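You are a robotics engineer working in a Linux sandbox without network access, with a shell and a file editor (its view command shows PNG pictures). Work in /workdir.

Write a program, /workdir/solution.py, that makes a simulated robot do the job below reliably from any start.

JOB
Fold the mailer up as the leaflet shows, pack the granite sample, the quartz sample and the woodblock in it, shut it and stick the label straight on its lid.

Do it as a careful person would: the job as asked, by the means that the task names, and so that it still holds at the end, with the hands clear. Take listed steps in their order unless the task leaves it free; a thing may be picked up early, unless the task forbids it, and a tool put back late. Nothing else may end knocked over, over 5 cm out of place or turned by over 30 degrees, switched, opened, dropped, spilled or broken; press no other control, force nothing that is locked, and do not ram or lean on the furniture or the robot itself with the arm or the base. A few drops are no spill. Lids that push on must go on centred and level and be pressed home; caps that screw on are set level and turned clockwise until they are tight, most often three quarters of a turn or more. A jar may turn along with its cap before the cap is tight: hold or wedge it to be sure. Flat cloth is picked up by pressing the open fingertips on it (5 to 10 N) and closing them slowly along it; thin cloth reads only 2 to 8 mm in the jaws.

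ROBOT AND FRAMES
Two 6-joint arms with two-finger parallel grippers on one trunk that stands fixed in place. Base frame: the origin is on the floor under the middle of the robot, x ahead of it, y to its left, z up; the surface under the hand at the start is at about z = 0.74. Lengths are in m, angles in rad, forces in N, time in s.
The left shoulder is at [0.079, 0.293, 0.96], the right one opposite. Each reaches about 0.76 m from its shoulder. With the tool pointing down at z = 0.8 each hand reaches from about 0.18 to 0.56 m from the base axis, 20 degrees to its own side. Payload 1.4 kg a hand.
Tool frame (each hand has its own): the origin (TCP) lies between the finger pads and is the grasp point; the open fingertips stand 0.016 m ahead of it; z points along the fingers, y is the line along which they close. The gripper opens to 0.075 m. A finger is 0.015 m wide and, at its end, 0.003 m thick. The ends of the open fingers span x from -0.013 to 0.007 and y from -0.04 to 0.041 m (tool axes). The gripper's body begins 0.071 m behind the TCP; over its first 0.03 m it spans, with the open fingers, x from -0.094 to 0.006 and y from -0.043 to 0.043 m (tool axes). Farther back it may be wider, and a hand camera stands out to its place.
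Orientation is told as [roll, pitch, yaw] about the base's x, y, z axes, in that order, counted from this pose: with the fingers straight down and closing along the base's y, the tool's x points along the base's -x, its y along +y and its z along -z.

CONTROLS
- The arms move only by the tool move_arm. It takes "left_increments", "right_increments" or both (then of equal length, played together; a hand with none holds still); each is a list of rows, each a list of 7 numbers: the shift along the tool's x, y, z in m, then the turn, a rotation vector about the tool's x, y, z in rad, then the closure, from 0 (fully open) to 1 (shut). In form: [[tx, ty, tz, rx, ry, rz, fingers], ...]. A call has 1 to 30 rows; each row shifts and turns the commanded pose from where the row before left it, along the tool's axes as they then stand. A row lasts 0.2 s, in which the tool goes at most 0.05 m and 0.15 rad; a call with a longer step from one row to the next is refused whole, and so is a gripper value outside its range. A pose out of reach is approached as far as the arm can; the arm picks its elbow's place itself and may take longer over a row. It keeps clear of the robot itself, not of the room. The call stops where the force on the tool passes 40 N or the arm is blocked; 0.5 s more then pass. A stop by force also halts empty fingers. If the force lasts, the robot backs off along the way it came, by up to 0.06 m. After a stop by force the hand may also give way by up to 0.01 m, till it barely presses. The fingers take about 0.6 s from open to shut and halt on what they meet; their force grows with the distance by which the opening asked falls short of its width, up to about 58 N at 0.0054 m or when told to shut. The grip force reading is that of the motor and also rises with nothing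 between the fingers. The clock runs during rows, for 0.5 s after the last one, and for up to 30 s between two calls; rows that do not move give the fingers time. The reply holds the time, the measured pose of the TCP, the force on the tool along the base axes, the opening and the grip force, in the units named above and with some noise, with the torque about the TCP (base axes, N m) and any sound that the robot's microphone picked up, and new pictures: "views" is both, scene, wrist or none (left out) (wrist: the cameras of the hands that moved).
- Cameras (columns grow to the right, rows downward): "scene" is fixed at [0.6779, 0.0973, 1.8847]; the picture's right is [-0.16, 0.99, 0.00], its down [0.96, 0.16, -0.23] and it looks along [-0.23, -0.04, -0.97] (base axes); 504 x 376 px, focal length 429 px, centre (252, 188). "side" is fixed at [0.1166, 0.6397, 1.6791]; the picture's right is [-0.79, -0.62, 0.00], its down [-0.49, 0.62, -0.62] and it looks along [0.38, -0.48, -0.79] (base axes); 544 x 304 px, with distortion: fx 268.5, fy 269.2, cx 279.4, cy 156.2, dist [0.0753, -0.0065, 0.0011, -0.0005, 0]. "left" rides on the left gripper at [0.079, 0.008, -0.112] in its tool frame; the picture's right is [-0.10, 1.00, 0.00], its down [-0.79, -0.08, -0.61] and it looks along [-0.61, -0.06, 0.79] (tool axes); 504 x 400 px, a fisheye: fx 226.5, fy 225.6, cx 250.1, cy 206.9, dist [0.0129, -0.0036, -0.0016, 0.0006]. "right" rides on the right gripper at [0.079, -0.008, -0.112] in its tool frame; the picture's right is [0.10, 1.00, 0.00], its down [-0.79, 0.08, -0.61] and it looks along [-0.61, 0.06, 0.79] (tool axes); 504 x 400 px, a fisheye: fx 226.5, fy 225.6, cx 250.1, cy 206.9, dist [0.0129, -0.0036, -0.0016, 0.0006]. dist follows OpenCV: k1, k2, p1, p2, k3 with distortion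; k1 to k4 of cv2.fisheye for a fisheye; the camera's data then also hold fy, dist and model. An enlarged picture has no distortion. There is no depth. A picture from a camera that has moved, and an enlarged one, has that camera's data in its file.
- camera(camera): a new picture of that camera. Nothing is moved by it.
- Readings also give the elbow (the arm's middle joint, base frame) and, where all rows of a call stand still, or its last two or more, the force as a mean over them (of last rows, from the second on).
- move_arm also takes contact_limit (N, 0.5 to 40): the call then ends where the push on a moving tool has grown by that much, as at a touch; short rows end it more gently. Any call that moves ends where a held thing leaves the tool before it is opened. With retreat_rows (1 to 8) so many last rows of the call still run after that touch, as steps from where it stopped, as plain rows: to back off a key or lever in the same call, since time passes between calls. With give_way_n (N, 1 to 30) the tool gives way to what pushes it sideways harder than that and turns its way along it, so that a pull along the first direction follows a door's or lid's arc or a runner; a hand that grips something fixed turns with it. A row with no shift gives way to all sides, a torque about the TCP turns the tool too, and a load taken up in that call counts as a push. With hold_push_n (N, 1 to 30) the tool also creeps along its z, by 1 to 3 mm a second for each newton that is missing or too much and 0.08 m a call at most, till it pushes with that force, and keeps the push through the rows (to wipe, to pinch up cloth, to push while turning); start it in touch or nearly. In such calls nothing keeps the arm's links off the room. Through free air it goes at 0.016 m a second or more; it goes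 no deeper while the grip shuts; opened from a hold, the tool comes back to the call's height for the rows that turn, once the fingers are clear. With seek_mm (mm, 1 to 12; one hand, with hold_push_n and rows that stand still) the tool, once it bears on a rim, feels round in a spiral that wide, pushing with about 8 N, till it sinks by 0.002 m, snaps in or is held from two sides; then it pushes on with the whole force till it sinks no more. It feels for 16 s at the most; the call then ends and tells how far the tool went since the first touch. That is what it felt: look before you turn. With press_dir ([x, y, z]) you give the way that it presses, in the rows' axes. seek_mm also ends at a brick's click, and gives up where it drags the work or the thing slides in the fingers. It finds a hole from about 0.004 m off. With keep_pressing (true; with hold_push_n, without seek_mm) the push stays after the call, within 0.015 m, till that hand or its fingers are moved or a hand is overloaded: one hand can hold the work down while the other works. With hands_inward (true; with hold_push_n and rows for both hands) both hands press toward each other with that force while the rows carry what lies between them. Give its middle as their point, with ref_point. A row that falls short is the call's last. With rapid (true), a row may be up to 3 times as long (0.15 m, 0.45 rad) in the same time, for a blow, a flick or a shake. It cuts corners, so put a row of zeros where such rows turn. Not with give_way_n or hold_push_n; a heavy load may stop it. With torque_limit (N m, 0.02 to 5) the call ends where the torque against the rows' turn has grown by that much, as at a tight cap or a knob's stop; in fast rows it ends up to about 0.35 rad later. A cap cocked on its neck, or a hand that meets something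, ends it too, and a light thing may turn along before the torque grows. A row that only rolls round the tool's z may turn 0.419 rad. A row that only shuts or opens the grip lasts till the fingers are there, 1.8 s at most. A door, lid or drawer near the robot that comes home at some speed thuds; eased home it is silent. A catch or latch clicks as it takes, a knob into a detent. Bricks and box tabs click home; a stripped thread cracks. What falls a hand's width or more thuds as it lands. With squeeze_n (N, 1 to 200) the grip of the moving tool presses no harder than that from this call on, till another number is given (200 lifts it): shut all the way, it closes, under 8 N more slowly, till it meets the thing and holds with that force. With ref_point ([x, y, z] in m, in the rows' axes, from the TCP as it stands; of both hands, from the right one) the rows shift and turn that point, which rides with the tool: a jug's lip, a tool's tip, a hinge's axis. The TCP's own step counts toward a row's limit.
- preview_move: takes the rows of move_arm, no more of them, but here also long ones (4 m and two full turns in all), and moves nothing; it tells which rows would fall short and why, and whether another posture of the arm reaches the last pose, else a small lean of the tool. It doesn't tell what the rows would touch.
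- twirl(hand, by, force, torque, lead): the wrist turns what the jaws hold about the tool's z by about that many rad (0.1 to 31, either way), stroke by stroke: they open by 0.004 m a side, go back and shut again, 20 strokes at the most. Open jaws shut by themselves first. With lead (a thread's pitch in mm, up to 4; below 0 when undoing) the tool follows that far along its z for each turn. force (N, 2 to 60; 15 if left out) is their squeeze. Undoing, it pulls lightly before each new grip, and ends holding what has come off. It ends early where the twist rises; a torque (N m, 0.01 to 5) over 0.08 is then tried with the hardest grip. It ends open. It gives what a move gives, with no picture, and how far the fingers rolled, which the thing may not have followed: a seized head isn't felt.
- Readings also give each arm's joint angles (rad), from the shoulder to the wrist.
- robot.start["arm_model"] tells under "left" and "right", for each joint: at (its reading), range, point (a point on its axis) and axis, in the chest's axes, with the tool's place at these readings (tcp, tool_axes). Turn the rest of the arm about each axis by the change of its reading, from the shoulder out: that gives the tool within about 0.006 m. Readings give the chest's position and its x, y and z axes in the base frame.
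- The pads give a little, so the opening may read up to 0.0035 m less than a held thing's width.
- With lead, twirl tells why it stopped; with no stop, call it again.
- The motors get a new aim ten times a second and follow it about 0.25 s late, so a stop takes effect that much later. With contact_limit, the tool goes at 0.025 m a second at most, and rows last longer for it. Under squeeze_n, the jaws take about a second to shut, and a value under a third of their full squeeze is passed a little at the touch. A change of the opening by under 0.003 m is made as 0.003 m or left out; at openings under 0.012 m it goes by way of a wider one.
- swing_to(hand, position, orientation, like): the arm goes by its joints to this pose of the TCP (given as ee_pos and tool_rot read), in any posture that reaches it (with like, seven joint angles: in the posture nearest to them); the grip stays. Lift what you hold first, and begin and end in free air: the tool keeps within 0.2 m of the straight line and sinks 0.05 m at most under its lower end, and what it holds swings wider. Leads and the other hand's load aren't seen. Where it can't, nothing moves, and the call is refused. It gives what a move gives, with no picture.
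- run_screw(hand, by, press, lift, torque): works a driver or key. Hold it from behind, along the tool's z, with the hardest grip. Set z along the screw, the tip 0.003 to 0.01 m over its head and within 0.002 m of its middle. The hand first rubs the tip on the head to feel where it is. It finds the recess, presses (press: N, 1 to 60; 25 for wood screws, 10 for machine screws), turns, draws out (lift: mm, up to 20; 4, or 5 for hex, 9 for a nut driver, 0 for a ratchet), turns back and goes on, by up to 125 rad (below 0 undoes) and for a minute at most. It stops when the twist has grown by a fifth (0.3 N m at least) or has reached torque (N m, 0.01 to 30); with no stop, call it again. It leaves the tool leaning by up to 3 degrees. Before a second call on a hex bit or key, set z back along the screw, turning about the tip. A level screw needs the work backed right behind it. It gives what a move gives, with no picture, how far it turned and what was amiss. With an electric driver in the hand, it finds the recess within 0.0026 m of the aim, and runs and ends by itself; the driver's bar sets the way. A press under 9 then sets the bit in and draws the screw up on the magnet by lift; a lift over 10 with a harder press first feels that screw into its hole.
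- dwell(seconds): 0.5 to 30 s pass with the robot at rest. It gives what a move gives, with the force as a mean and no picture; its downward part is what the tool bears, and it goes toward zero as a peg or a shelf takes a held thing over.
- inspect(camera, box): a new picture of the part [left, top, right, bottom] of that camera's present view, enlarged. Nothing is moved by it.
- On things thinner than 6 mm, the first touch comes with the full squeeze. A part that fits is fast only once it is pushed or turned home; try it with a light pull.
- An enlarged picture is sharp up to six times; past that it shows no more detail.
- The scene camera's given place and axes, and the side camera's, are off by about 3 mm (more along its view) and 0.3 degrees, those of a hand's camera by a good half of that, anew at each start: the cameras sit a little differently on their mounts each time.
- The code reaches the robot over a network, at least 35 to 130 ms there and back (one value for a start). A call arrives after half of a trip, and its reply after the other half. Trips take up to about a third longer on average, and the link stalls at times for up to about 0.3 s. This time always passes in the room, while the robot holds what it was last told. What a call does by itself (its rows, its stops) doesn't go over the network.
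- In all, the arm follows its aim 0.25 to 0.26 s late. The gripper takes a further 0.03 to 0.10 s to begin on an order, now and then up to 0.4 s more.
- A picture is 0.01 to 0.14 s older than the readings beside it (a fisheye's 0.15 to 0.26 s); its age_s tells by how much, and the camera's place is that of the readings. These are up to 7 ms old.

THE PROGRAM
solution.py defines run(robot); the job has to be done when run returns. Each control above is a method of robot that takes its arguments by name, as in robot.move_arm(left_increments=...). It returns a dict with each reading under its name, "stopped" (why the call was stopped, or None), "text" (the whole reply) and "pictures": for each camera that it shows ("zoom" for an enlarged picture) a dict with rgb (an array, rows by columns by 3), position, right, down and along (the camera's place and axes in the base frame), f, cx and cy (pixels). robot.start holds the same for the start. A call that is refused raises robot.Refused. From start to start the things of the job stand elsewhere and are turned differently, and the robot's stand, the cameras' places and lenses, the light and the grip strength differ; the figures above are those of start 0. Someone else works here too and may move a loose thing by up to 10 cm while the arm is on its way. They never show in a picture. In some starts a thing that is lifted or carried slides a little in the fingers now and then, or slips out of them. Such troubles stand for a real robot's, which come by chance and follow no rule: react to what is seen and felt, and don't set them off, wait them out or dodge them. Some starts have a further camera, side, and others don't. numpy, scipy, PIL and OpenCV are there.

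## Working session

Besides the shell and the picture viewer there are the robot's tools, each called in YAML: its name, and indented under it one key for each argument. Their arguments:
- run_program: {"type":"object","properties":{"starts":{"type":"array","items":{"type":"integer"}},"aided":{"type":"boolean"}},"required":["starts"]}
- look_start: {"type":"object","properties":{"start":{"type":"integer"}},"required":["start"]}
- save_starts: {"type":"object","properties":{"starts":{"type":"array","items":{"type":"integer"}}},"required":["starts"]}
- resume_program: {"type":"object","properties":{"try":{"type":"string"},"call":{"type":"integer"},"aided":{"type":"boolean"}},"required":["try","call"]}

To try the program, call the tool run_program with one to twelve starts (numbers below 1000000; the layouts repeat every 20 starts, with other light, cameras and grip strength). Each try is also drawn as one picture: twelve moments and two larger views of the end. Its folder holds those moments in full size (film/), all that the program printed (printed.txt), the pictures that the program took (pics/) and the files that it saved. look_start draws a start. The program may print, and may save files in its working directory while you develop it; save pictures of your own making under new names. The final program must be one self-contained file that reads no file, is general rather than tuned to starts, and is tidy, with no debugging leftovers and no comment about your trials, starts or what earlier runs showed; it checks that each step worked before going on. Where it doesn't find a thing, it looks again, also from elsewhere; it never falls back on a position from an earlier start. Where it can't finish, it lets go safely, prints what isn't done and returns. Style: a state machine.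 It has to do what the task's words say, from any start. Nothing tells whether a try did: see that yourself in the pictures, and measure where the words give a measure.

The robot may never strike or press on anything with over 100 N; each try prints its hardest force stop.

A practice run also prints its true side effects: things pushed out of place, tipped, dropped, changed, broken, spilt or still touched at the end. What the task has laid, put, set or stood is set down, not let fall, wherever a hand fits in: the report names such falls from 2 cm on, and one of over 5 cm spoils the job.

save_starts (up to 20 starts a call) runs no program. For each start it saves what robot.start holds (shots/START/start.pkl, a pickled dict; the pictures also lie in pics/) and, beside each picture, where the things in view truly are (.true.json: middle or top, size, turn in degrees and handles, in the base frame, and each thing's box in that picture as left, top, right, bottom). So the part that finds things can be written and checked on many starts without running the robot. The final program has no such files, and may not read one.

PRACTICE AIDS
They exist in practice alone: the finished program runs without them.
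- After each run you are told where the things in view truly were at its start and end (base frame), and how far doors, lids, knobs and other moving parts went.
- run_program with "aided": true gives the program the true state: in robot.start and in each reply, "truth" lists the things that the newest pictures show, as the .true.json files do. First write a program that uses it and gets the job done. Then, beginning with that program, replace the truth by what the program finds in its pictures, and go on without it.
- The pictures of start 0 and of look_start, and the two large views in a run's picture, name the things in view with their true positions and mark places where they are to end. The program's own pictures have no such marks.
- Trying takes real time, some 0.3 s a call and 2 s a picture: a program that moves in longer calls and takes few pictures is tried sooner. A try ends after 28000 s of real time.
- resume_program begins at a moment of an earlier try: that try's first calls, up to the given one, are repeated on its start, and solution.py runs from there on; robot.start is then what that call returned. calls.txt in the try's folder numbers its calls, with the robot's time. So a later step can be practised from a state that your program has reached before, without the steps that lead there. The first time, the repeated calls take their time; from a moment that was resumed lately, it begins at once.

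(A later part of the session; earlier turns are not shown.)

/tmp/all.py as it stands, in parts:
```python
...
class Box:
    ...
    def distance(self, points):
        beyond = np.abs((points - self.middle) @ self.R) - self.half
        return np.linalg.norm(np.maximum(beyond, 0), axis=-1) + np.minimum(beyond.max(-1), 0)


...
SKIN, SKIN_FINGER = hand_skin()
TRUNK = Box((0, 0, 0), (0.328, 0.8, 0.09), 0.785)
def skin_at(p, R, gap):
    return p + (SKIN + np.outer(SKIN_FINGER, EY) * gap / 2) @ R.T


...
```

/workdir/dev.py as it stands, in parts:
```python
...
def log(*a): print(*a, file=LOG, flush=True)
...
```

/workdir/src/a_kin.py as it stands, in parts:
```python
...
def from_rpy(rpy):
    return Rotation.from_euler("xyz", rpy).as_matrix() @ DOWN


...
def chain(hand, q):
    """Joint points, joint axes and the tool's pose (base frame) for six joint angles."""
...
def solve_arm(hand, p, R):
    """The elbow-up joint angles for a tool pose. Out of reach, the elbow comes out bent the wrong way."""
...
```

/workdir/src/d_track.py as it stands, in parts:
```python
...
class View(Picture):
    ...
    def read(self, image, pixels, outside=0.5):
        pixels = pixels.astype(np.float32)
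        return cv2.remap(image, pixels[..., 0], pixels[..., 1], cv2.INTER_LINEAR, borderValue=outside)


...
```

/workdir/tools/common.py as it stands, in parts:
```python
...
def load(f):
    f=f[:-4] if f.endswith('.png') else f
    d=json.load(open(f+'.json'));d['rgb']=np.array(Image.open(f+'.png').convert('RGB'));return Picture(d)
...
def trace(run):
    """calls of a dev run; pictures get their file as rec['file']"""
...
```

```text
start 23: the program ran to its end; ended at 267 s after 137 calls; force stops 0; side effects: none; picture: runs/056_start23/film.png
truly, at the start (base frame, m): mailer middle [0.454, -0.037, 0.741], turned -106.0 degrees; granite sample middle [0.538, 0.384, 0.749], turned -96.0 degrees; mailer inside top [0.458, -0.038, 0.743], turned -106.0 degrees; quartz sample middle [0.627, 0.218, 0.749], turned 64.0 degrees; woodblock middle [0.433, -0.449, 0.749], turned -84.0 degrees; label middle [0.567, -0.387, 0.815], turned -88.0 degrees; mailer right front ear middle [0.334, -0.133, 0.741], turned to -0.0 degrees (shut 90.0, open 0.0); mailer right outer wall middle [0.417, -0.167, 0.741], turned to -0.0 degrees (shut 90.0, open 0.0); mailer right wall top middle [0.407, -0.2, 0.741], turned to 0.0 degrees (shut 90.0, open 0.0); mailer right inner wall middle [0.398, -0.233, 0.741], turned to 0.0 degrees (shut 90.0, open 0.0); mailer front wall middle [0.368, -0.012, 0.741], turned to 0.0 degrees (shut 90.0, open 0.0); mailer right back ear middle [0.505, -0.183, 0.741], turned to 0.0 degrees (shut 90.0, open 0.0); mailer back wall middle [0.541, -0.062, 0.741], turned to -0.0 degrees (shut 90.0, open 0.0); mailer left front ear middle [0.404, 0.109, 0.741], turned to -0.0 degrees (shut 90.0, open 0.0); mailer left outer wall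 middle [0.492, 0.093, 0.741], turned to -0.0 degrees (shut 90.0, open 0.0); mailer right lid wing middle [0.595, -0.198, 0.741], turned to 0.0 degrees (shut 90.0, open 0.0)
truly, at the end (base frame, m): mailer middle [0.4, 0.052, 0.741], turned -87.0 degrees; granite sample middle [0.538, 0.384, 0.749], turned -96.0 degrees; mailer inside top [0.404, 0.052, 0.743], turned -87.0 degrees; quartz sample middle [0.628, 0.219, 0.749], turned 63.0 degrees; woodblock middle [0.433, -0.449, 0.749], turned -84.0 degrees; label middle [0.567, -0.387, 0.815], turned -88.0 degrees; mailer left inner wall middle [0.389, 0.256, 0.742], turned to -0.0 degrees (shut 90.0, open 0.0); mailer left wall top middle [0.391, 0.221, 0.742], turned to 0.3 degrees (shut 90.0, open 0.0); mailer left front ear middle [0.354, 0.15, 0.777], turned to 88.0 degrees (shut 90.0, open 0.0); mailer left outer wall middle [0.393, 0.187, 0.742], turned to 0.2 degrees (shut 90.0, open 0.0); mailer right inner wall middle [0.411, -0.152, 0.742], turned to -0.1 degrees (shut 90.0, open 0.0); mailer left back ear middle [0.482, 0.183, 0.742], turned to 0.1 degrees (shut 90.0, open 0.0); label feeder middle [0.61, -0.385, 0.777], turned -88.0 degrees; mailer right wall top middle [0.409, -0.118, 0.742], turned to 0.4 degrees (shut 90.0, open 0.0)
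truly, parts that move: mailer right front ear turns from 90 (shut) to 0 (open) degrees: -0 at the start, -16.3 to 149.3 on the way, 78.7 at the end; mailer right outer wall turns from 90 (shut) to 0 (open) degrees: -0 at the start, -0 to 0.2 on the way, 0.1 at the end; mailer right wall top turns from 90 (shut) to 0 (open) degrees: 0 at the start, 0 to 0.6 on the way, 0.4 at the end; mailer right inner wall turns from 90 (shut) to 0 (open) degrees: 0 at the start, -0.1 to 0 on the way, -0.1 at the end; mailer front wall turns from 90 (shut) to 0 (open) degrees: 0 at the start, 0 to 142.2 on the way, 75.9 at the end; mailer right back ear turns from 90 (shut) to 0 (open) degrees: 0 at the start, 0 to 159.4 on the way, 83.5 at the end; mailer back wall turns from 90 (shut) to 0 (open) degrees: -0 at the start, -0 to 0.1 on the way, 0 at the end; mailer left front ear turns from 90 (shut) to 0 (open) degrees: -0 at the start, -4.4 to 155.8 on the way, 88 at the end
ears: the left front ear panel is folded by 30 degrees only
ears: the left front ear panel is folded by 30 degrees only
ears: the left front ear panel is folded by 30 degrees only
Not done: the job stops at the step ears.

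start 25: the program ran to its end; ended at 580 s after 320 calls; force stops 0; side effects: none; picture: runs/056_start25/film.png
truly, at the start (base frame, m): mailer middle [0.36, 0.131, 0.741], turned -118.0 degrees; granite sample middle [0.37, 0.403, 0.749], turned 160.0 degrees; mailer inside top [0.364, 0.129, 0.743], turned -118.0 degrees; quartz sample middle [0.504, 0.367, 0.749], turned -61.0 degrees; woodblock middle [0.355, -0.211, 0.749], turned 49.0 degrees; label middle [0.621, -0.227, 0.815], turned -105.0 degrees; mailer right wall top middle [0.281, -0.019, 0.741], turned to 0.0 degrees (shut 90.0, open 0.0); mailer right inner wall middle [0.265, -0.05, 0.741], turned to 0.0 degrees (shut 90.0, open 0.0); mailer right outer wall middle [0.297, 0.011, 0.741], turned to 0.0 degrees (shut 90.0, open 0.0); mailer right front ear middle [0.223, 0.061, 0.741], turned to -0.0 degrees (shut 90.0, open 0.0); mailer right back ear middle [0.381, -0.022, 0.741], turned to 0.0 degrees (shut 90.0, open 0.0); mailer left front ear middle [0.34, 0.284, 0.741], turned to -0.0 degrees (shut 90.0, open 0.0); mailer front wall middle [0.28, 0.173, 0.741], turned to -0.0 degrees (shut 90.0, open 0.0); mailer left outer wall middle [0.423, 0.251, 0.741], turned to 0.0 degrees (shut 90.0, open 0.0); mailer left wall top middle [0.439, 0.281, 0.741], turned to 0.0 degrees (shut 90.0, open 0.0); mailer right lid wing middle [0.466, -0.055, 0.741], turned to 0.0 degrees (shut 90.0, open 0.0)
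truly, at the end (base frame, m): mailer middle [0.383, 0.033, 0.77], turned -90.0 degrees; granite sample middle [0.37, 0.403, 0.749], turned 160.0 degrees; mailer inside top [0.387, 0.033, 0.77], turned -90.0 degrees; quartz sample middle [0.533, 0.382, 0.749], turned -62.0 degrees; woodblock middle [0.328, -0.225, 0.749], turned 49.0 degrees; label middle [0.621, -0.227, 0.815], turned -105.0 degrees; mailer left wall top middle [0.407, 0.176, 0.816], turned to 40.2 degrees (shut 90.0, open 0.0); mailer left front ear middle [0.367, 0.136, 0.815], turned to 83.9 degrees (shut 90.0, open 0.0); mailer left outer wall middle [0.394, 0.157, 0.792], turned to 50.8 degrees (shut 90.0, open 0.0); mailer left inner wall middle [0.416, 0.149, 0.831], turned to 61.3 degrees (shut 90.0, open 0.0); mailer right inner wall middle [0.416, -0.144, 0.827], turned to 1.2 degrees (shut 90.0, open 0.0); mailer right wall top middle [0.402, -0.125, 0.803], turned to 21.4 degrees (shut 90.0, open 0.0); mailer right outer wall middle [0.392, -0.097, 0.785], turned to 32.8 degrees (shut 90.0, open 0.0); mailer right front ear middle [0.369, -0.069, 0.815], turned to 86.3 degrees (shut 90.0, open 0.0); mailer left back ear middle [0.464, 0.136, 0.768], turned to 84.4 degrees (shut 90.0, open 0.0)
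truly, parts that move: mailer right wall top turns from 90 (shut) to 0 (open) degrees: 0 at the start, 0 to 63.2 on the way, 21.4 at the end; mailer right inner wall turns from 90 (shut) to 0 (open) degrees: 0 at the start, -0.5 to 13.8 on the way, 1.2 at the end; mailer right outer wall turns from 90 (shut) to 0 (open) degrees: 0 at the start, -2.9 to 89.7 on the way, 32.8 at the end; mailer right front ear turns from 90 (shut) to 0 (open) degrees: -0 at the start, -21.9 to 155.2 on the way, 86.3 at the end; mailer right back ear turns from 90 (shut) to 0 (open) degrees: 0 at the start, 0 to 165.9 on the way, 86.6 at the end; mailer left front ear turns from 90 (shut) to 0 (open) degrees: -0 at the start, -8.9 to 157 on the way, 83.9 at the end; mailer front wall turns from 90 (shut) to 0 (open) degrees: -0 at the start, -0 to 144.2 on the way, 86.4 at the end; mailer left outer wall turns from 90 (shut) to 0 (open) degrees: 0 at the start, 0 to 90.4 on the way, 50.8 at the end
ears: the right front ear panel is folded by 30 degrees only
sides: the right outer panel is folded by 0 degrees only
sides: the right outer panel is folded by 11 degrees only
first_side: the left side's tabs do not click home
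back_wall: the mailer is not to be made out
back_wall: the mailer is not to be made out
back_wall: the mailer is not to be made out
Not done: the job stops at the step back_wall.

start 26: the program ran to its end; ended at 366 s after 198 calls; force stops 0; side effects: none; picture: runs/056_start26/film.png
truly, at the start (base frame, m): mailer middle [0.49, -0.028, 0.741], turned 14.0 degrees; granite sample middle [0.292, 0.241, 0.749], turned 68.0 degrees; mailer inside top [0.489, -0.024, 0.743], turned 14.0 degrees; quartz sample middle [0.397, 0.41, 0.749], turned 116.0 degrees; woodblock middle [0.269, -0.184, 0.749], turned 28.0 degrees; label middle [0.44, -0.254, 0.815], turned -98.0 degrees; mailer left lid wing middle [0.334, 0.118, 0.741], turned to 0.0 degrees (shut 90.0, open 0.0); mailer tuck flap middle [0.425, 0.229, 0.741], turned to -0.0 degrees (shut 90.0, open 0.0); mailer lid middle [0.446, 0.146, 0.741], turned to -0.0 degrees (shut 90.0, open 0.0); mailer left back ear middle [0.346, 0.027, 0.741], turned to 0.0 degrees (shut 90.0, open 0.0); mailer left inner wall middle [0.292, -0.078, 0.741], turned to 0.0 degrees (shut 90.0, open 0.0); mailer back wall middle [0.468, 0.06, 0.741], turned to -0.0 degrees (shut 90.0, open 0.0); mailer left wall top middle [0.325, -0.07, 0.741], turned to 0.0 degrees (shut 90.0, open 0.0); mailer left front ear middle [0.389, -0.146, 0.741], turned to -0.0 degrees (shut 90.0, open 0.0); mailer left outer wall middle [0.359, -0.061, 0.741], turned to -0.0 degrees (shut 90.0, open 0.0); mailer right lid wing middle [0.558, 0.175, 0.741], turned to 0.0 degrees (shut 90.0, open 0.0)
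truly, at the end (base frame, m): mailer middle [0.375, 0.12, 0.741], turned -96.0 degrees; granite sample middle [0.294, 0.402, 0.749], turned 63.0 degrees; mailer inside top [0.379, 0.119, 0.743], turned -96.0 degrees; quartz sample middle [0.413, 0.433, 0.749], turned 116.0 degrees; woodblock middle [0.269, -0.184, 0.749], turned 28.0 degrees; label middle [0.44, -0.254, 0.815], turned -98.0 degrees; mailer left front ear middle [0.325, 0.252, 0.771], turned to -2.1 degrees (shut 90.0, open 0.0); mailer left inner wall middle [0.396, 0.323, 0.742], turned to -0.0 degrees (shut 90.0, open 0.0); mailer left wall top middle [0.392, 0.289, 0.742], turned to 0.0 degrees (shut 90.0, open 0.0); mailer left outer wall middle [0.389, 0.254, 0.742], turned to 0.1 degrees (shut 90.0, open 0.0); label feeder middle [0.483, -0.26, 0.777], turned -98.0 degrees; mailer front wall middle [0.313, 0.126, 0.773], turned to 84.2 degrees (shut 90.0, open 0.0); mailer left back ear middle [0.476, 0.236, 0.742], turned to 0.9 degrees (shut 90.0, open 0.0); mailer right inner wall middle [0.354, -0.083, 0.742], turned to -0.0 degrees (shut 90.0, open 0.0)
truly, parts that move: mailer left lid wing turns from 90 (shut) to 0 (open) degrees: 0 at the start, 0 to 0.5 on the way, 0.5 at the end; mailer tuck flap turns from 90 (shut) to 0 (open) degrees: -0 at the start, -0 to 0.2 on the way, 0.2 at the end; mailer lid turns from 90 (shut) to 0 (open) degrees: -0 at the start, -0.1 to 0.1 on the way, -0.1 at the end; mailer left back ear turns from 90 (shut) to 0 (open) degrees: 0 at the start, 0 to 1 on the way, 0.9 at the end; mailer left inner wall turns from 90 (shut) to 0 (open) degrees: 0 at the start, 0 to 0 on the way, -0 at the end; mailer back wall turns from 90 (shut) to 0 (open) degrees: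 -0 at the start, -0 to 0.1 on the way, 0 at the end; mailer left wall top turns from 90 (shut) to 0 (open) degrees: 0 at the start, 0 to 0 on the way, 0 at the end; mailer left front ear turns from 90 (shut) to 0 (open) degrees: -0 at the start, -2.1 to 0.1 on the way, -2.1 at the end
ears: a move was stopped on its way
ears: a move was stopped on its way
ears: a move was stopped on its way
Not done: the job stops at the step ears.

start 27: the program ran to its end; ended at 621 s after 349 calls; force stops 1, the hardest at 40 N; side effects: none; picture: runs/056_start27/film.png
truly, at the start (base frame, m): mailer middle [0.469, 0.162, 0.741], turned -138.0 degrees; granite sample middle [0.524, 0.361, 0.749], turned 75.0 degrees; mailer inside top [0.471, 0.159, 0.743], turned -138.0 degrees; quartz sample middle [0.349, 0.425, 0.749], turned -122.0 degrees; woodblock middle [0.387, -0.16, 0.749], turned 75.0 degrees; label middle [0.479, -0.271, 0.815], turned -88.0 degrees; mailer front wall middle [0.408, 0.229, 0.741], turned to 0.0 degrees (shut 90.0, open 0.0); mailer right front ear middle [0.315, 0.143, 0.741], turned to -0.0 degrees (shut 90.0, open 0.0); mailer left front ear middle [0.502, 0.313, 0.741], turned to -0.0 degrees (shut 90.0, open 0.0); mailer right outer wall middle [0.369, 0.071, 0.741], turned to -0.0 degrees (shut 90.0, open 0.0); mailer left outer wall middle [0.568, 0.253, 0.741], turned to -0.0 degrees (shut 90.0, open 0.0); label feeder middle [0.522, -0.269, 0.777], turned -88.0 degrees; mailer right wall top middle [0.343, 0.047, 0.741], turned to 0.0 degrees (shut 90.0, open 0.0); mailer left wall top middle [0.594, 0.277, 0.741], turned to 0.0 degrees (shut 90.0, open 0.0); mailer back wall middle [0.53, 0.095, 0.741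], turned to -0.0 degrees (shut 90.0, open 0.0); mailer right inner wall middle [0.318, 0.024, 0.741], turned to 0.0 degrees (shut 90.0, open 0.0)
truly, at the end (base frame, m): mailer middle [0.404, 0.055, 0.741], turned -99.0 degrees; granite sample middle [0.54, 0.413, 0.749], turned 76.0 degrees; mailer inside top [0.408, 0.055, 0.743], turned -99.0 degrees; quartz sample middle [0.377, 0.442, 0.749], turned -123.0 degrees; woodblock middle [0.335, -0.236, 0.749], turned 75.0 degrees; label middle [0.479, -0.271, 0.815], turned -88.0 degrees; mailer left wall top middle [0.425, 0.197, 0.794], turned to 38.4 degrees (shut 90.0, open 0.0); mailer left inner wall middle [0.421, 0.169, 0.811], turned to 63.5 degrees (shut 90.0, open 0.0); mailer left front ear middle [0.383, 0.163, 0.775], turned to 82.9 degrees (shut 90.0, open 0.0); mailer left outer wall middle [0.422, 0.177, 0.766], turned to 51.1 degrees (shut 90.0, open 0.0); mailer right inner wall middle [0.376, -0.13, 0.796], turned to 0.7 degrees (shut 90.0, open 0.0); label feeder middle [0.522, -0.269, 0.777], turned -88.0 degrees; mailer right wall top middle [0.38, -0.105, 0.773], turned to 14.8 degrees (shut 90.0, open 0.0); mailer left back ear middle [0.483, 0.147, 0.781], turned to 84.7 degrees (shut 90.0, open 0.0)
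truly, parts that move: mailer front wall turns from 90 (shut) to 0 (open) degrees: 0 at the start, -0.1 to 142.3 on the way, 82.9 at the end; mailer right front ear turns from 90 (shut) to 0 (open) degrees: -0 at the start, -17.1 to 160.9 on the way, 73.4 at the end; mailer left front ear turns from 90 (shut) to 0 (open) degrees: -0 at the start, -3.9 to 157 on the way, 82.9 at the end; mailer right outer wall turns from 90 (shut) to 0 (open) degrees: -0 at the start, -3.7 to 90.3 on the way, 27.1 at the end; mailer left outer wall turns from 90 (shut) to 0 (open) degrees: -0 at the start, -0.1 to 90.6 on the way, 51.1 at the end; mailer right wall top turns from 90 (shut) to 0 (open) degrees: 0 at the start, 0 to 36.7 on the way, 14.8 at the end; mailer left wall top turns from 90 (shut) to 0 (open) degrees: 0 at the start, 0 to 71.8 on the way, 38.4 at the end; mailer back wall turns from 90 (shut) to 0 (open) degrees: -0 at the start, -0 to 81.4 on the way, 41.4 at the end
ears: the right front ear panel is folded by 30 degrees only
ears: the right front ear panel is folded by 30 degrees only
sides: a move was stopped on its way
first_side: the left side's tabs do not click home
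back_wall: the mailer is not to be made out
back_wall: the mailer is not to be made out
back_wall: the mailer is not to be made out
Not done: the job stops at the step back_wall.

start 28: the program ran to its end; ended at 91 s after 74 calls; force stops 0; side effects: none; picture: runs/056_start28/film.png
truly, at the start (base frame, m): mailer middle [0.34, 0.088, 0.741], turned -82.0 degrees; granite sample middle [0.36, 0.367, 0.749], turned 77.0 degrees; mailer inside top [0.344, 0.089, 0.743], turned -82.0 degrees; quartz sample middle [0.473, 0.328, 0.749], turned -34.0 degrees; woodblock middle [0.359, -0.371, 0.749], turned 57.0 degrees; label middle [0.479, -0.316, 0.815], turned -82.0 degrees; mailer left outer wall middle [0.321, 0.222, 0.741], turned to -0.0 degrees (shut 90.0, open 0.0); mailer left back ear middle [0.41, 0.226, 0.741], turned to 0.0 degrees (shut 90.0, open 0.0); mailer back wall middle [0.43, 0.101, 0.741], turned to -0.0 degrees (shut 90.0, open 0.0); mailer left wall top middle [0.316, 0.256, 0.741], turned to 0.0 degrees (shut 90.0, open 0.0); mailer right inner wall middle [0.368, -0.114, 0.741], turned to 0.0 degrees (shut 90.0, open 0.0); mailer right wall top middle [0.363, -0.08, 0.741], turned to 0.0 degrees (shut 90.0, open 0.0); mailer left front ear middle [0.234, 0.201, 0.741], turned to -0.0 degrees (shut 90.0, open 0.0); mailer front wall middle [0.25, 0.076, 0.741], turned to -0.0 degrees (shut 90.0, open 0.0); mailer right front ear middle [0.269, -0.049, 0.741], turned to -0.0 degrees (shut 90.0, open 0.0); mailer right outer wall middle [0.359, -0.045, 0.741], turned to -0.0 degrees (shut 90.0, open 0.0)
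truly, at the end (base frame, m): mailer middle [0.34, 0.088, 0.741], turned -82.0 degrees; granite sample middle [0.36, 0.367, 0.749], turned 77.0 degrees; mailer inside top [0.344, 0.089, 0.743], turned -82.0 degrees; quartz sample middle [0.473, 0.328, 0.749], turned -34.0 degrees; woodblock middle [0.359, -0.371, 0.749], turned 57.0 degrees; label middle [0.479, -0.316, 0.815], turned -82.0 degrees; mailer left inner wall middle [0.311, 0.29, 0.741], turned to 0.0 degrees (shut 90.0, open 0.0); mailer left wall top middle [0.316, 0.256, 0.741], turned to 0.0 degrees (shut 90.0, open 0.0); mailer left front ear middle [0.234, 0.201, 0.741], turned to -0.0 degrees (shut 90.0, open 0.0); mailer left outer wall middle [0.321, 0.222, 0.741], turned to -0.0 degrees (shut 90.0, open 0.0); mailer left back ear middle [0.41, 0.226, 0.741], turned to 0.0 degrees (shut 90.0, open 0.0); label feeder middle [0.521, -0.31, 0.777], turned -82.0 degrees; mailer left lid wing middle [0.502, 0.228, 0.741], turned to 0.0 degrees (shut 90.0, open 0.0); mailer right inner wall middle [0.368, -0.114, 0.741], turned to 0.0 degrees (shut 90.0, open 0.0); mailer front wall middle [0.25, 0.076, 0.741], turned to -0.0 degrees (shut 90.0, open 0.0)
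truly, parts that move: mailer left outer wall turns from 90 (shut) to 0 (open) degrees: -0 at the start, -0 to -0 on the way, -0 at the end; mailer left back ear turns from 90 (shut) to 0 (open) degrees: 0 at the start, 0 to 0 on the way, 0 at the end; mailer back wall turns from 90 (shut) to 0 (open) degrees: -0 at the start, -0 to -0 on the way, -0 at the end; mailer left wall top turns from 90 (shut) to 0 (open) degrees: 0 at the start, 0 to 0 on the way, 0 at the end; mailer right inner wall turns from 90 (shut) to 0 (open) degrees: 0 at the start, 0 to 0 on the way, 0 at the end; mailer right wall top turns from 90 (shut) to 0 (open) degrees: 0 at the start, 0 to 0 on the way, 0 at the end; mailer left front ear turns from 90 (shut) to 0 (open) degrees: -0 at the start, -0 to -0 on the way, -0 at the end; mailer front wall turns from 90 (shut) to 0 (open) degrees: -0 at the start, -0 to -0 on the way, -0 at the end
plan: a sample is not to be seen
plan: a sample is not to be seen
plan: a sample is not to be seen
Not done: the job stops at the step plan.

start 30: the program ran to its end; ended at 313 s after 168 calls; force stops 0; side effects: none; picture: runs/056_start30/film.png
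truly, at the start (base frame, m): mailer middle [0.453, 0.157, 0.741], turned 49.0 degrees; granite sample middle [0.602, 0.427, 0.749], turned -116.0 degrees; mailer inside top [0.45, 0.16, 0.743], turned 49.0 degrees; quartz sample middle [0.326, 0.418, 0.749], turned -109.0 degrees; woodblock middle [0.386, -0.279, 0.749], turned 125.0 degrees; label middle [0.546, -0.13, 0.815], turned -98.0 degrees; mailer lid middle [0.318, 0.275, 0.741], turned to -0.0 degrees (shut 90.0, open 0.0); mailer back wall middle [0.384, 0.217, 0.741], turned to -0.0 degrees (shut 90.0, open 0.0); mailer left lid wing middle [0.241, 0.189, 0.741], turned to 0.0 degrees (shut 90.0, open 0.0); mailer tuck flap middle [0.253, 0.331, 0.741], turned to -0.0 degrees (shut 90.0, open 0.0); mailer left back ear middle [0.302, 0.121, 0.741], turned to 0.0 degrees (shut 90.0, open 0.0); mailer right lid wing middle [0.393, 0.363, 0.741], turned to 0.0 degrees (shut 90.0, open 0.0); mailer right back ear middle [0.469, 0.311, 0.741], turned to 0.0 degrees (shut 90.0, open 0.0); mailer left outer wall middle [0.364, 0.056, 0.741], turned to -0.0 degrees (shut 90.0, open 0.0); mailer left wall top middle [0.341, 0.029, 0.741], turned to 0.0 degrees (shut 90.0, open 0.0); mailer right outer wall middle [0.542, 0.259, 0.741], turned to -0.0 degrees (shut 90.0, open 0.0)
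truly, at the end (base frame, m): mailer middle [0.367, 0.131, 0.742], turned -97.0 degrees; granite sample middle [0.602, 0.489, 0.749], turned -117.0 degrees; mailer inside top [0.371, 0.131, 0.743], turned -97.0 degrees; quartz sample middle [0.35, 0.496, 0.749], turned -109.0 degrees; woodblock middle [0.386, -0.279, 0.749], turned 125.0 degrees; label middle [0.546, -0.13, 0.815], turned -98.0 degrees; mailer left front ear middle [0.321, 0.264, 0.772], turned to -0.5 degrees (shut 90.0, open 0.0); mailer left inner wall middle [0.393, 0.334, 0.742], turned to 0.0 degrees (shut 90.0, open 0.0); mailer left wall top middle [0.389, 0.3, 0.742], turned to 0.4 degrees (shut 90.0, open 0.0); mailer left outer wall middle [0.384, 0.265, 0.742], turned to 0.1 degrees (shut 90.0, open 0.0); mailer front wall middle [0.306, 0.139, 0.773], turned to 84.3 degrees (shut 90.0, open 0.0); mailer left back ear middle [0.472, 0.245, 0.742], turned to 0.4 degrees (shut 90.0, open 0.0)
truly, parts that move: mailer lid turns from 90 (shut) to 0 (open) degrees: -0 at the start, -0 to 0.1 on the way, -0 at the end; mailer back wall turns from 90 (shut) to 0 (open) degrees: -0 at the start, -0.1 to -0 on the way, 0 at the end; mailer left lid wing turns from 90 (shut) to 0 (open) degrees: 0 at the start, 0 to 0.6 on the way, 0.6 at the end; mailer tuck flap turns from 90 (shut) to 0 (open) degrees: -0 at the start, -0 to 0.3 on the way, 0.3 at the end; mailer left back ear turns from 90 (shut) to 0 (open) degrees: 0 at the start, 0 to 0.4 on the way, 0.4 at the end; mailer right lid wing turns from 90 (shut) to 0 (open) degrees: 0 at the start, 0 to 0.5 on the way, 0.5 at the end; mailer right back ear turns from 90 (shut) to 0 (open) degrees: 0 at the start, 0 to 0.5 on the way, 0.4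 at the end; mailer left outer wall turns from 90 (shut) to 0 (open) degrees: -0 at the start, -0 to 0.3 on the way, 0.1 at the end
clear: the sample no longer lies where it was
ears: a move was stopped on its way
ears: a move was stopped on its way
ears: a move was stopped on its way
Not done: the job stops at the step ears.

start 32: the program ran to its end; ended at 395 s after 214 calls; force stops 2, the hardest at 40 N; side effects: none; picture: runs/056_start32/film.png
truly, at the start (base frame, m): mailer middle [0.426, 0.05, 0.741], turned -74.0 degrees; granite sample middle [0.359, 0.374, 0.749], turned 96.0 degrees; mailer inside top [0.43, 0.051, 0.743], turned -74.0 degrees; quartz sample middle [0.451, 0.307, 0.749], turned 0.0 degrees; woodblock middle [0.331, -0.282, 0.749], turned -76.0 degrees; label middle [0.525, -0.244, 0.815], turned -72.0 degrees; mailer right front ear middle [0.375, -0.095, 0.741], turned to -0.0 degrees (shut 90.0, open 0.0); mailer front wall middle [0.339, 0.026, 0.741], turned to 0.0 degrees (shut 90.0, open 0.0); mailer right outer wall middle [0.463, -0.08, 0.741], turned to -0.0 degrees (shut 90.0, open 0.0); mailer right wall top middle [0.472, -0.113, 0.741], turned to 0.0 degrees (shut 90.0, open 0.0); mailer right inner wall middle [0.482, -0.146, 0.741], turned to 0.0 degrees (shut 90.0, open 0.0); mailer left front ear middle [0.306, 0.147, 0.741], turned to -0.0 degrees (shut 90.0, open 0.0); mailer left outer wall middle [0.389, 0.18, 0.741], turned to -0.0 degrees (shut 90.0, open 0.0); mailer left wall top middle [0.379, 0.214, 0.741], turned to 0.0 degrees (shut 90.0, open 0.0); mailer left inner wall middle [0.37, 0.247, 0.741], turned to 0.0 degrees (shut 90.0, open 0.0); mailer right back ear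 middle [0.546, -0.047, 0.741], turned to 0.0 degrees (shut 90.0, open 0.0)
truly, at the end (base frame, m): mailer middle [0.383, 0.069, 0.741], turned -88.0 degrees; granite sample middle [0.359, 0.374, 0.749], turned 96.0 degrees; mailer inside top [0.387, 0.069, 0.743], turned -88.0 degrees; quartz sample middle [0.492, 0.328, 0.749], turned -2.0 degrees; woodblock middle [0.331, -0.282, 0.749], turned -76.0 degrees; label middle [0.525, -0.244, 0.815], turned -72.0 degrees; mailer left inner wall middle [0.376, 0.273, 0.742], turned to -0.1 degrees (shut 90.0, open 0.0); mailer left front ear middle [0.304, 0.191, 0.768], turned to -17.3 degrees (shut 90.0, open 0.0); mailer left wall top middle [0.377, 0.239, 0.742], turned to 0.4 degrees (shut 90.0, open 0.0); mailer left outer wall middle [0.378, 0.204, 0.742], turned to 0.1 degrees (shut 90.0, open 0.0); mailer right inner wall middle [0.389, -0.135, 0.742], turned to -0.0 degrees (shut 90.0, open 0.0); mailer left back ear middle [0.468, 0.198, 0.742], turned to 0.8 degrees (shut 90.0, open 0.0); mailer front wall middle [0.315, 0.067, 0.772], turned to 74.4 degrees (shut 90.0, open 0.0); mailer right wall top middle [0.388, -0.101, 0.742], turned to 0.9 degrees (shut 90.0, open 0.0); mailer right front ear middle [0.312, -0.058, 0.768], turned to -18.0 degrees (shut 90.0, open 0.0)
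truly, parts that move: mailer right front ear turns from 90 (shut) to 0 (open) degrees: -0 at the start, -36.3 to 31.9 on the way, -18 at the end; mailer front wall turns from 90 (shut) to 0 (open) degrees: 0 at the start, 0 to 148.9 on the way, 74.4 at the end; mailer right outer wall turns from 90 (shut) to 0 (open) degrees: -0 at the start, -2.6 to 0.2 on the way, 0.1 at the end; mailer right wall top turns from 90 (shut) to 0 (open) degrees: 0 at the start, 0 to 2.7 on the way, 0.9 at the end; mailer right inner wall turns from 90 (shut) to 0 (open) degrees: 0 at the start, 0 to 0 on the way, -0 at the end; mailer left front ear turns from 90 (shut) to 0 (open) degrees: -0 at the start, -36.3 to -0 on the way, -17.3 at the end; mailer left outer wall turns from 90 (shut) to 0 (open) degrees: -0 at the start, -0 to 0.8 on the way, 0.1 at the end; mailer left wall top turns from 90 (shut) to 0 (open) degrees: 0 at the start, 0 to 0.5 on the way, 0.4 at the end
front_wall: a move was stopped on its way
front_wall: a move was stopped on its way
ears: the right front ear panel is folded by 30 degrees only
ears: the right front ear panel is folded by 30 degrees only
ears: a move was stopped on its way
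Not done: the job stops at the step ears.

start 36: the program ran to its end; ended at 371 s after 201 calls; force stops 1, the hardest at 40 N; side effects: none; picture: runs/056_start36/film.png
truly, at the start (base frame, m): mailer middle [0.352, 0.002, 0.741], turned 29.0 degrees; granite sample middle [0.365, 0.371, 0.749], turned 68.0 degrees; mailer inside top [0.35, 0.006, 0.743], turned 29.0 degrees; quartz sample middle [0.526, 0.446, 0.749], turned -139.0 degrees; woodblock middle [0.308, -0.274, 0.749], turned -148.0 degrees; label middle [0.411, -0.256, 0.815], turned -63.0 degrees; mailer lid middle [0.266, 0.16, 0.741], turned to -0.0 degrees (shut 90.0, open 0.0); mailer back wall middle [0.309, 0.082, 0.741], turned to -0.0 degrees (shut 90.0, open 0.0); mailer right lid wing middle [0.367, 0.216, 0.741], turned to 0.0 degrees (shut 90.0, open 0.0); mailer right back ear middle [0.42, 0.141, 0.741], turned to 0.0 degrees (shut 90.0, open 0.0); mailer tuck flap middle [0.225, 0.235, 0.741], turned to -0.0 degrees (shut 90.0, open 0.0); mailer left lid wing middle [0.165, 0.105, 0.741], turned to 0.0 degrees (shut 90.0, open 0.0); mailer left back ear middle [0.199, 0.02, 0.741], turned to 0.0 degrees (shut 90.0, open 0.0); mailer right outer wall middle [0.471, 0.067, 0.741], turned to -0.0 degrees (shut 90.0, open 0.0); mailer right wall top middle [0.501, 0.084, 0.741], turned to 0.0 degrees (shut 90.0, open 0.0); mailer left outer wall middle [0.234, -0.062, 0.741], turned to -0.0 degrees (shut 90.0, open 0.0)
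truly, at the end (base frame, m): mailer middle [0.38, 0.157, 0.741], turned -90.0 degrees; granite sample middle [0.395, 0.484, 0.749], turned 69.0 degrees; mailer inside top [0.384, 0.157, 0.743], turned -90.0 degrees; quartz sample middle [0.526, 0.446, 0.749], turned -139.0 degrees; woodblock middle [0.308, -0.274, 0.749], turned -148.0 degrees; label middle [0.411, -0.256, 0.815], turned -63.0 degrees; mailer left front ear middle [0.311, 0.282, 0.77], turned to -6.4 degrees (shut 90.0, open 0.0); mailer left inner wall middle [0.379, 0.361, 0.742], turned to -0.0 degrees (shut 90.0, open 0.0); mailer left wall top middle [0.379, 0.327, 0.742], turned to 0.4 degrees (shut 90.0, open 0.0); mailer left outer wall middle [0.379, 0.292, 0.742], turned to 0.1 degrees (shut 90.0, open 0.0); mailer front wall middle [0.314, 0.156, 0.772], turned to 77.3 degrees (shut 90.0, open 0.0); label feeder middle [0.45, -0.237, 0.777], turned -63.0 degrees; mailer left back ear middle [0.469, 0.284, 0.742], turned to 0.8 degrees (shut 90.0, open 0.0); mailer left lid wing middle [0.56, 0.273, 0.742], turned to 0.8 degrees (shut 90.0, open 0.0); mailer back wall middle [0.471, 0.157, 0.742], turned to 0.0 degrees (shut 90.0, open 0.0)
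truly, parts that move: mailer lid turns from 90 (shut) to 0 (open) degrees: -0 at the start, -0 to 0.1 on the way, -0 at the end; mailer back wall turns from 90 (shut) to 0 (open) degrees: -0 at the start, -0.1 to -0 on the way, 0 at the end; mailer right lid wing turns from 90 (shut) to 0 (open) degrees: 0 at the start, 0 to 0.5 on the way, 0.4 at the end; mailer right back ear turns from 90 (shut) to 0 (open) degrees: 0 at the start, 0 to 0.6 on the way, 0.6 at the end; mailer tuck flap turns from 90 (shut) to 0 (open) degrees: -0 at the start, -0 to 0.5 on the way, 0.5 at the end; mailer left lid wing turns from 90 (shut) to 0 (open) degrees: 0 at the start, 0 to 0.8 on the way, 0.8 at the end; mailer left back ear turns from 90 (shut) to 0 (open) degrees: 0 at the start, 0 to 0.9 on the way, 0.8 at the end; mailer right outer wall turns from 90 (shut) to 0 (open) degrees: -0 at the start, -3.3 to 0.2 on the way, 0 at the end
front_wall: a move was stopped on its way
ears: a move was stopped on its way
ears: the right front ear panel is folded by 30 degrees only
ears: the right front ear panel is folded by 30 degrees only
Not done: the job stops at the step ears.

start 39: the program ran to its end; ended at 287 s after 168 calls; force stops 0; side effects: none; picture: runs/056_start39/film.png
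truly, at the start (base frame, m): mailer middle [0.417, 0.177, 0.741], turned 137.0 degrees; granite sample middle [0.337, 0.403, 0.749], turned 135.0 degrees; mailer inside top [0.414, 0.174, 0.743], turned 137.0 degrees; quartz sample middle [0.489, 0.382, 0.749], turned -50.0 degrees; woodblock middle [0.323, -0.201, 0.749], turned -46.0 degrees; label middle [0.493, -0.218, 0.815], turned -81.0 degrees; mailer right outer wall middle [0.319, 0.27, 0.741], turned to -0.0 degrees (shut 90.0, open 0.0); mailer tuck flap middle [0.235, -0.015, 0.741], turned to -0.0 degrees (shut 90.0, open 0.0); mailer right wall top middle [0.294, 0.294, 0.741], turned to 0.0 degrees (shut 90.0, open 0.0); mailer right back ear middle [0.264, 0.199, 0.741], turned to 0.0 degrees (shut 90.0, open 0.0); mailer right inner wall middle [0.269, 0.317, 0.741], turned to 0.0 degrees (shut 90.0, open 0.0); mailer lid middle [0.294, 0.046, 0.741], turned to -0.0 degrees (shut 90.0, open 0.0); mailer left lid wing middle [0.377, -0.033, 0.741], turned to 0.0 degrees (shut 90.0, open 0.0); mailer right front ear middle [0.387, 0.328, 0.741], turned to -0.0 degrees (shut 90.0, open 0.0); mailer back wall middle [0.355, 0.111, 0.741], turned to -0.0 degrees (shut 90.0, open 0.0); mailer right lid wing middle [0.209, 0.125, 0.741], turned to 0.0 degrees (shut 90.0, open 0.0)
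truly, at the end (base frame, m): mailer middle [0.383, 0.109, 0.742], turned -97.0 degrees; granite sample middle [0.352, 0.426, 0.749], turned 134.0 degrees; mailer inside top [0.387, 0.109, 0.743], turned -97.0 degrees; quartz sample middle [0.541, 0.409, 0.749], turned -50.0 degrees; woodblock middle [0.323, -0.201, 0.749], turned -46.0 degrees; label middle [0.493, -0.218, 0.815], turned -81.0 degrees; mailer left front ear middle [0.309, 0.245, 0.742], turned to 0.4 degrees (shut 90.0, open 0.0); mailer left inner wall middle [0.407, 0.312, 0.742], turned to 0.0 degrees (shut 90.0, open 0.0); mailer left wall top middle [0.403, 0.278, 0.742], turned to 0.7 degrees (shut 90.0, open 0.0); mailer left outer wall middle [0.399, 0.243, 0.742], turned to 0.1 degrees (shut 90.0, open 0.0); mailer front wall middle [0.293, 0.12, 0.742], turned to 0.1 degrees (shut 90.0, open 0.0); mailer left back ear middle [0.486, 0.224, 0.742], turned to 0.5 degrees (shut 90.0, open 0.0); mailer right inner wall middle [0.358, -0.094, 0.742], turned to -0.0 degrees (shut 90.0, open 0.0); label feeder middle [0.536, -0.211, 0.777], turned -81.0 degrees
truly, parts that move: mailer right outer wall turns from 90 (shut) to 0 (open) degrees: -0 at the start, -0 to 0.1 on the way, 0.1 at the end; mailer tuck flap turns from 90 (shut) to 0 (open) degrees: -0 at the start, -0 to 0.5 on the way, 0.5 at the end; mailer right wall top turns from 90 (shut) to 0 (open) degrees: 0 at the start, 0 to 0.5 on the way, 0.4 at the end; mailer right back ear turns from 90 (shut) to 0 (open) degrees: 0 at the start, 0 to 0.8 on the way, 0.7 at the end; mailer right inner wall turns from 90 (shut) to 0 (open) degrees: 0 at the start, 0 to 0 on the way, -0 at the end; mailer lid turns from 90 (shut) to 0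 (open) degrees: -0 at the start, -0 to -0 on the way, 0 at the end; mailer left lid wing turns from 90 (shut) to 0 (open) degrees: 0 at the start, 0 to 0.5 on the way, 0.5 at the end; mailer right front ear turns from 90 (shut) to 0 (open) degrees: -0 at the start, -0 to 33.2 on the way, 11.8 at the end
raise_front: a move was stopped on its way
raise_front: a move was stopped on its way
raise_front: a move was stopped on its way
Not done: the job stops at the step raise_front.
```

```bash
cd /workdir; cat > tools/tr.sh <<'E'
#!/bin/bash
# tr.sh RUN [before] [max]: lines before the first TROUBLEs
for d in /workdir/runs/$1*; do echo "-- $(basename $d)"; grep -v "^slid\|^hold" $d/log.txt | grep -m ${3:-1} -B ${2:-3} TROUBLE | sed 's/pose err//; s/tilt 0$//; s/(the readings.*//; s/; the commanded.*//; s/ l \[[^|]*w0.0[^|]*|/|/' | cut -c1-220; done
E
chmod +x tools/tr.sh; for s in 20 21 26 30 32 36 39; do tools/tr.sh 056_start$s 4; done; grep -h "TEXT" runs/056_*/log.txt | sed 's/#[0-9]*//; s/[0-9]\+/N/g' | cut -c1-150 | sort | uniq -c | sort -rn | head
```

```text
-- 056_start20
pried #78 t132 r [144 -80  32] d[ 3 -1  0] F[-4  1 -1] w40.7/2| rfe=35 |  [-0.7  0.  -0.1] 0.2 
  look #80 right n=308 rfe 12/13  [-0.   0.8 -0.1] 0.1 
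  look #82 right n=369 rfe 12/13  [-2.2 -0.9  1.8] 0.2 
   TEXT #83 right hand out of reach, approached as far as the arm can: row 1 (row 1: the arm would meet the robot's body; short by 0.028 m and 0.017 rad)
TROUBLE a move was stopped on its way
-- 056_start21
  look #87 right n=340 fron 8/7 rfe 22/24  [-0.5 -0.8  2.5] -0.1 
== front_wall #88 t146
   TEXT #90 stops so far: 1, the hardest at 40 N
   TEXT #90 stopped in row 15 (left hand): the force on the tool passed its limit at 40 N 
TROUBLE a move was stopped on its way
-- 056_start26
  look #163 right n=342 fron 88/85 rfe 10/-1  [-2.2  0.9  3.5] -0.5 
== ears #165 t304
  look #167 right n=425 fron 90/85 rfe 10/-1  [-0.5  3.5  2.7] -0.7 
   TEXT #169 right hand out of reach, approached as far as the arm can: row 7 (row 7: the arm would meet the robot's body; short by 0.021 m and 0.0 rad)
TROUBLE a move was stopped on its way
-- 056_start30
  look #39 None n=535   [1.2 0.6 0.3] -0.2 
  stock #43 [('0.387,-0.278', '1,1,-3'), ('0.603,0.429', '1,2,-0'), ('0.327,0.418', '1,-0,-1')] 0,1,-1  [1.2 0.6 0.3] -0.2 
== clear #44 t69
  drag 0.603,0.429 -> 0.595,0.458
TROUBLE the sample no longer lies where it was
-- 056_start32
caught #85 t143 r [ 79 -95  38] d[-3  5 -2] F[2 3 2] w38.9/2| fron=50 rfe=13 |  [-0.6 -1.   1.1] -0.7 
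forced #88 t148 r [ 80 -41  50] d[-3 -7  1] F[-1  8 -4] w26.6/3| fron=101 rfe=12 |  [-0.6 -1.   0.1] -0.7 
   TEXT #89 stops so far: 1, the hardest at 40 N
   TEXT #89 stopped in row 5 (left hand): the force on the tool passed its limit at 40 N 
TROUBLE a move was stopped on its way
-- 056_start36
forced #119 t206 r [ 80 -41  50] d[-2 -6  1] F[ 0  7 -3] w26.2/3| fron=100 rfe=13 |  [-1.2 -2.   3.5] -0.7 
forced #121 t208 r [ 80 -34  47] d[-3 -2  3] F[ 0  8 -4] w26.2/4| fron=113 rfe=11 ro=-3 rt=3 |  [-1.2 -2.   1.5] -0.7 tilt 1
   TEXT #122 stops so far: 1, the hardest at 40 N
   TEXT #122 stopped in row 3 (left hand): the force on the tool passed its limit at 40 N 
TROUBLE a move was stopped on its way
-- 056_start39
pried #128 t216 r [144 -80  32] d[ 4 -1 -1] F[-3  0 -1] w40.2/2| rfe=33 |  [-1.3  1.8  1.2] 0.4 
  look #130 right n=296 rfe 12/12  [-1.3  3.1  2.2] 0.2 
  look #132 right n=348 rfe 10/12  [-2.5  2.2  2.6] 0.2 
   TEXT #133 right hand out of reach, approached as far as the arm can: row 1 (row 1: the arm would meet the robot's body; short by 0.012 m and 0.0 rad)
TROUBLE a move was stopped on its way
    205    TEXT  stops so far: N, the hardest at N N
     61    TEXT  stops so far: N
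     13    TEXT  right hand out of reach, approached as far as the arm can: row N (row N: the arm would meet the robot's body; short by N.N m and N.N rad)
      7    TEXT  stopped in row N (left hand): the force on the tool passed its limit at N N (the readings are from after the stop); the commanded pose is now
      3    TEXT  stopped in row N (right hand): the arm was blocked (hand on something outside); the commanded pose is now the measured one
      3    TEXT  stopped in row N (left hand): the held thing left the tool; the commanded pose is now the measured one
      1    TEXT  the right forearm leant on something, up to N N
      1    TEXT  stopped in row N (right hand): the held thing left the tool; the commanded pose is now the measured one
      1    TEXT  left hand out of reach, approached as far as the arm can: row N (row N: the arm would meet the robot's body; short by N.N m and N.N rad)
      1    TEXT  heard: click, click
```

```bash
cd /workdir; cat > /tmp/body.py <<'E'
exec(open('/workdir/tools/common.py').read())
import re
np.set_printoptions(precision=3)
for d in sorted(glob.glob('/workdir/runs/0[45][0-9]_*')):
    if not os.path.exists(d+'/log.txt') or "robot's body" not in open(d+'/log.txt').read(): continue
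    f=open(d+'/trace.pkl','rb');k=0
    while True:
        try: r=pickle.load(f)
        except EOFError: break
        m=re.search(r"(\w+) hand out of reach.*?robot's body; short by ([\d.]+) m and ([\d.]+)",r.get('text',''))
        if m and k<2:
            k+=1;h=m[1];p=np.array(r[h+'_ee_pos']);R=from_rpy(r[h+'_tool_rot']);w=r[h+'_width'];S=skin_at(p,R,w);D=TRUNK.distance(S);i=D.argmin();J=chain(h,solve_arm(h,p,R))[0]
            print(os.path.basename(d),r['n'],h,m[2],'tcp',p,'near %.0f'%(D[i]*1000),S[i],'skin',np.round(SKIN[i]*1000),'minx',S[S[:,0].argmin()],'J4',J[3],'J5',J[4],'J6',J[5])
E
python3 /tmp/body.py; cat tools/body.py | head -40
```

```text
048_start0 76 right 0.004 tcp [0.247 0.035 0.798] near 5 [0.169 0.027 0.824] skin [  7.  26. -52.] minx [0.168 0.064 0.932] J4 [0.184 0.044 1.031] J5 [0.19  0.06  0.959] J6 [0.202 0.064 0.926]
048_start1 57 right 0.003 tcp [0.245 0.002 0.809] near 1 [0.165 0.085 0.856] skin [-94.  26. -52.] minx [0.165 0.085 0.856] J4 [0.231 0.048 1.048] J5 [0.231 0.048 0.974] J6 [0.233 0.047 0.939]
048_start12 56 right 0.015 tcp [ 0.318 -0.082  0.763] near 18 [ 0.182 -0.123  0.834] skin [ 104.    0. -121.] minx [ 0.182 -0.123  0.834] J4 [ 0.276 -0.116  1.002] J5 [ 0.298 -0.098  0.933] J6 [ 0.31  -0.092  0.901]
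048_start13 45 right 0.01 tcp [0.303 0.188 0.813] near -5 [0.159 0.143 0.864] skin [ 104.    0. -121.] minx [0.157 0.142 0.877] J4 [0.249 0.147 1.047] J5 [0.259 0.172 0.978] J6 [0.276 0.178 0.948]
048_start16 94 right 0.009 tcp [0.232 0.004 0.811] near -3 [0.161 0.092 0.863] skin [-94.  26. -52.] minx [0.161 0.092 0.863] J4 [0.229 0.048 1.052] J5 [0.229 0.047 0.978] J6 [0.229 0.047 0.942]
048_start5 75 right 0.014 tcp [0.223 0.004 0.817] near -4 [ 0.16  -0.     0.869] skin [  7.  26. -52.] minx [ 0.16  -0.     0.869] J4 [0.226 0.044 1.058] J5 [0.227 0.045 0.984] J6 [0.226 0.046 0.948]
048_start6 112 right 0.023 tcp [ 0.235 -0.     0.804] near 5 [0.169 0.092 0.857] skin [-94.  26. -52.] minx [0.169 0.092 0.857] J4 [0.232 0.041 1.045] J5 [0.232 0.042 0.971] J6 [0.233 0.043 0.936]
048_start8 72 right 0.011 tcp [0.255 0.018 0.789] near 6 [0.17  0.105 0.819] skin [-94.  26. -52.] minx [0.17  0.105 0.819] J4 [0.191 0.041 1.019] J5 [0.195 0.053 0.946] J6 [0.207 0.055 0.913]
048_start9 46 right 0.005 tcp [0.312 0.036 0.758] near 17 [ 0.181 -0.005  0.84 ] skin [ 104.    0. -121.] minx [ 0.181 -0.005  0.84 ] J4 [0.289 0.019 1.001] J5 [0.3   0.034 0.93 ] J6 [0.311 0.037 0.896]
056_start20 83 right 0.028 tcp [ 0.268 -0.058  0.823] near 6 [0.17  0.012 0.847] skin [-94.  26. -52.] minx [ 0.162 -0.053  0.94 ] J4 [ 0.166 -0.081  1.037] J5 [ 0.179 -0.053  0.97 ] J6 [ 0.196 -0.045  0.94 ]
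056_start20 97 right 0.03 tcp [ 0.265 -0.059  0.824] near 4 [0.168 0.012 0.849] skin [-94.  26. -52.] minx [ 0.16  -0.053  0.941] J4 [ 0.164 -0.081  1.039] J5 [ 0.178 -0.053  0.971] J6 [ 0.194 -0.045  0.941]
056_start26 169 right 0.021 tcp [ 0.278 -0.023  0.81 ] near 4 [0.168 0.08  0.872] skin [  96.  -10. -131.] minx [0.168 0.08  0.872] J4 [ 0.227 -0.004  1.046] J5 [ 0.225 -0.007  0.973] J6 [ 0.241 -0.017  0.943]
056_start26 180 right 0.023 tcp [ 0.281 -0.021  0.811] near 4 [0.168 0.081 0.871] skin [  96.  -10. -131.] minx [0.168 0.081 0.871] J4 [ 0.225 -0.003  1.047] J5 [ 0.224 -0.006  0.973] J6 [ 0.24  -0.016  0.943]
056_start30 139 right 0.017 tcp [0.252 0.021 0.798] near -7 [0.151 0.101 0.868] skin [  96.  -10. -111.] minx [0.143 0.103 0.887] J4 [ 0.208 -0.007  1.037] J5 [0.211 0.    0.964] J6 [ 0.225 -0.003  0.931]
056_start30 150 right 0.021 tcp [0.25  0.018 0.799] near -5 [0.156 0.106 0.87 ] skin [  99.    0. -108.] minx [0.141 0.1   0.889] J4 [ 0.207 -0.009  1.039] J5 [ 0.21  -0.002  0.966] J6 [ 0.223 -0.005  0.933]
056_start32 207 left 0.008 tcp [0.292 0.195 0.826] near 2 [0.166 0.102 0.872] skin [  96.   10. -131.] minx [0.166 0.102 0.872] J4 [0.176 0.218 1.04 ] J5 [0.204 0.198 0.974] J6 [0.226 0.205 0.948]
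056_start36 164 right 0.005 tcp [0.29  0.007 0.815] near 4 [0.168 0.098 0.872] skin [  96.  -10. -131.] minx [0.168 0.098 0.872] J4 [0.227 0.015 1.049] J5 [0.228 0.017 0.975] J6 [0.246 0.008 0.946]
056_start39 133 right 0.012 tcp [0.25  0.011 0.813] near 6 [0.17  0.098 0.847] skin [-94.  26. -52.] minx [0.157 0.033 0.939] J4 [0.17  0.009 1.038] J5 [0.177 0.03  0.968] J6 [0.192 0.035 0.936]
056_start39 147 right 0.013 tcp [0.252 0.012 0.814] near 7 [0.171 0.099 0.848] skin [-94.  26. -52.] minx [0.159 0.034 0.94 ] J4 [0.171 0.008 1.039] J5 [0.179 0.03  0.969] J6 [0.194 0.035 0.937]
from scipy.spatial import cKDTree

TIP = 0.016
FINGER = np.array([[0, -5, 2.5], [20, -23, 7], [30, -33, 9], [52, -54, 19], [68, -94, 26], [80, -94, 27]]) * 1e-3


def hand_cloud(opening, pitch=0.008):
    """Points on the hand's skin in the tool's frame."""
    pts = []
    for h in np.r_[0, 0.004, np.arange(0.008, 0.081, pitch)]:
        x0, t = np.interp(h, FINGER[:, 0], FINGER[:, 1]), np.interp(h, FINGER[:, 0], FINGER[:, 2])
        for x in np.linspace(x0, 0.007, int((0.007 - x0) / pitch) + 2):
            pts += [(x, s * (opening / 2 + y), h) for s in (-1, 1) for y in (0, t / 2, t)]
    pts += [(x, y, h) for x in np.linspace(-0.096, 0.007, 11) for y in np.linspace(-0.043, 0.043, 9) for h in (0.08, 0.105)]
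    pts += [(-0.044 + 0.029 * math.cos(a), 0.029 * math.sin(a), h)
            for a in np.linspace(0, 6.28, 16) for h in np.arange(0.11, 0.17, 0.011)]
    pts += [(-0.093, y, 0.126) for y in (-0.016, 0, 0.016)]
    pts += [(x, 0, 0.138) for x in np.arange(-0.01, 0.08, 0.01)]
    pts += [(0.088 + a, y, 0.138 + b) for a, b in ((0.016, 0), (0, 0.016), (-0.016, 0), (0, -0.016)) for y in (-0.019, 0, 0.019)]
    pts = np.array(pts)
    pts[:, 2] = TIP - pts[:, 2]
    return pts


def arm_balls(hand, q):
    """Centres and radii of balls that cover the arm from its shoulder to its wrist."""
    P, A, _, _ = chain(hand, q)
    balls = []
    for a, b, r in ((P[1], P[2], 0.045), (P[2], P[3], 0.045), (P[3], P[4], 0.045)):
        balls += [(*(a + (b - a) * k), r) for k in np.linspace(0, 1, int(np.linalg.norm(b - a) / 0.03) + 2)]
    balls += [(*(P[4] + A[4] * SIDE[hand] * k), 0.037) for k in (0.03, 0.06)]
    return np.array(balls)
```

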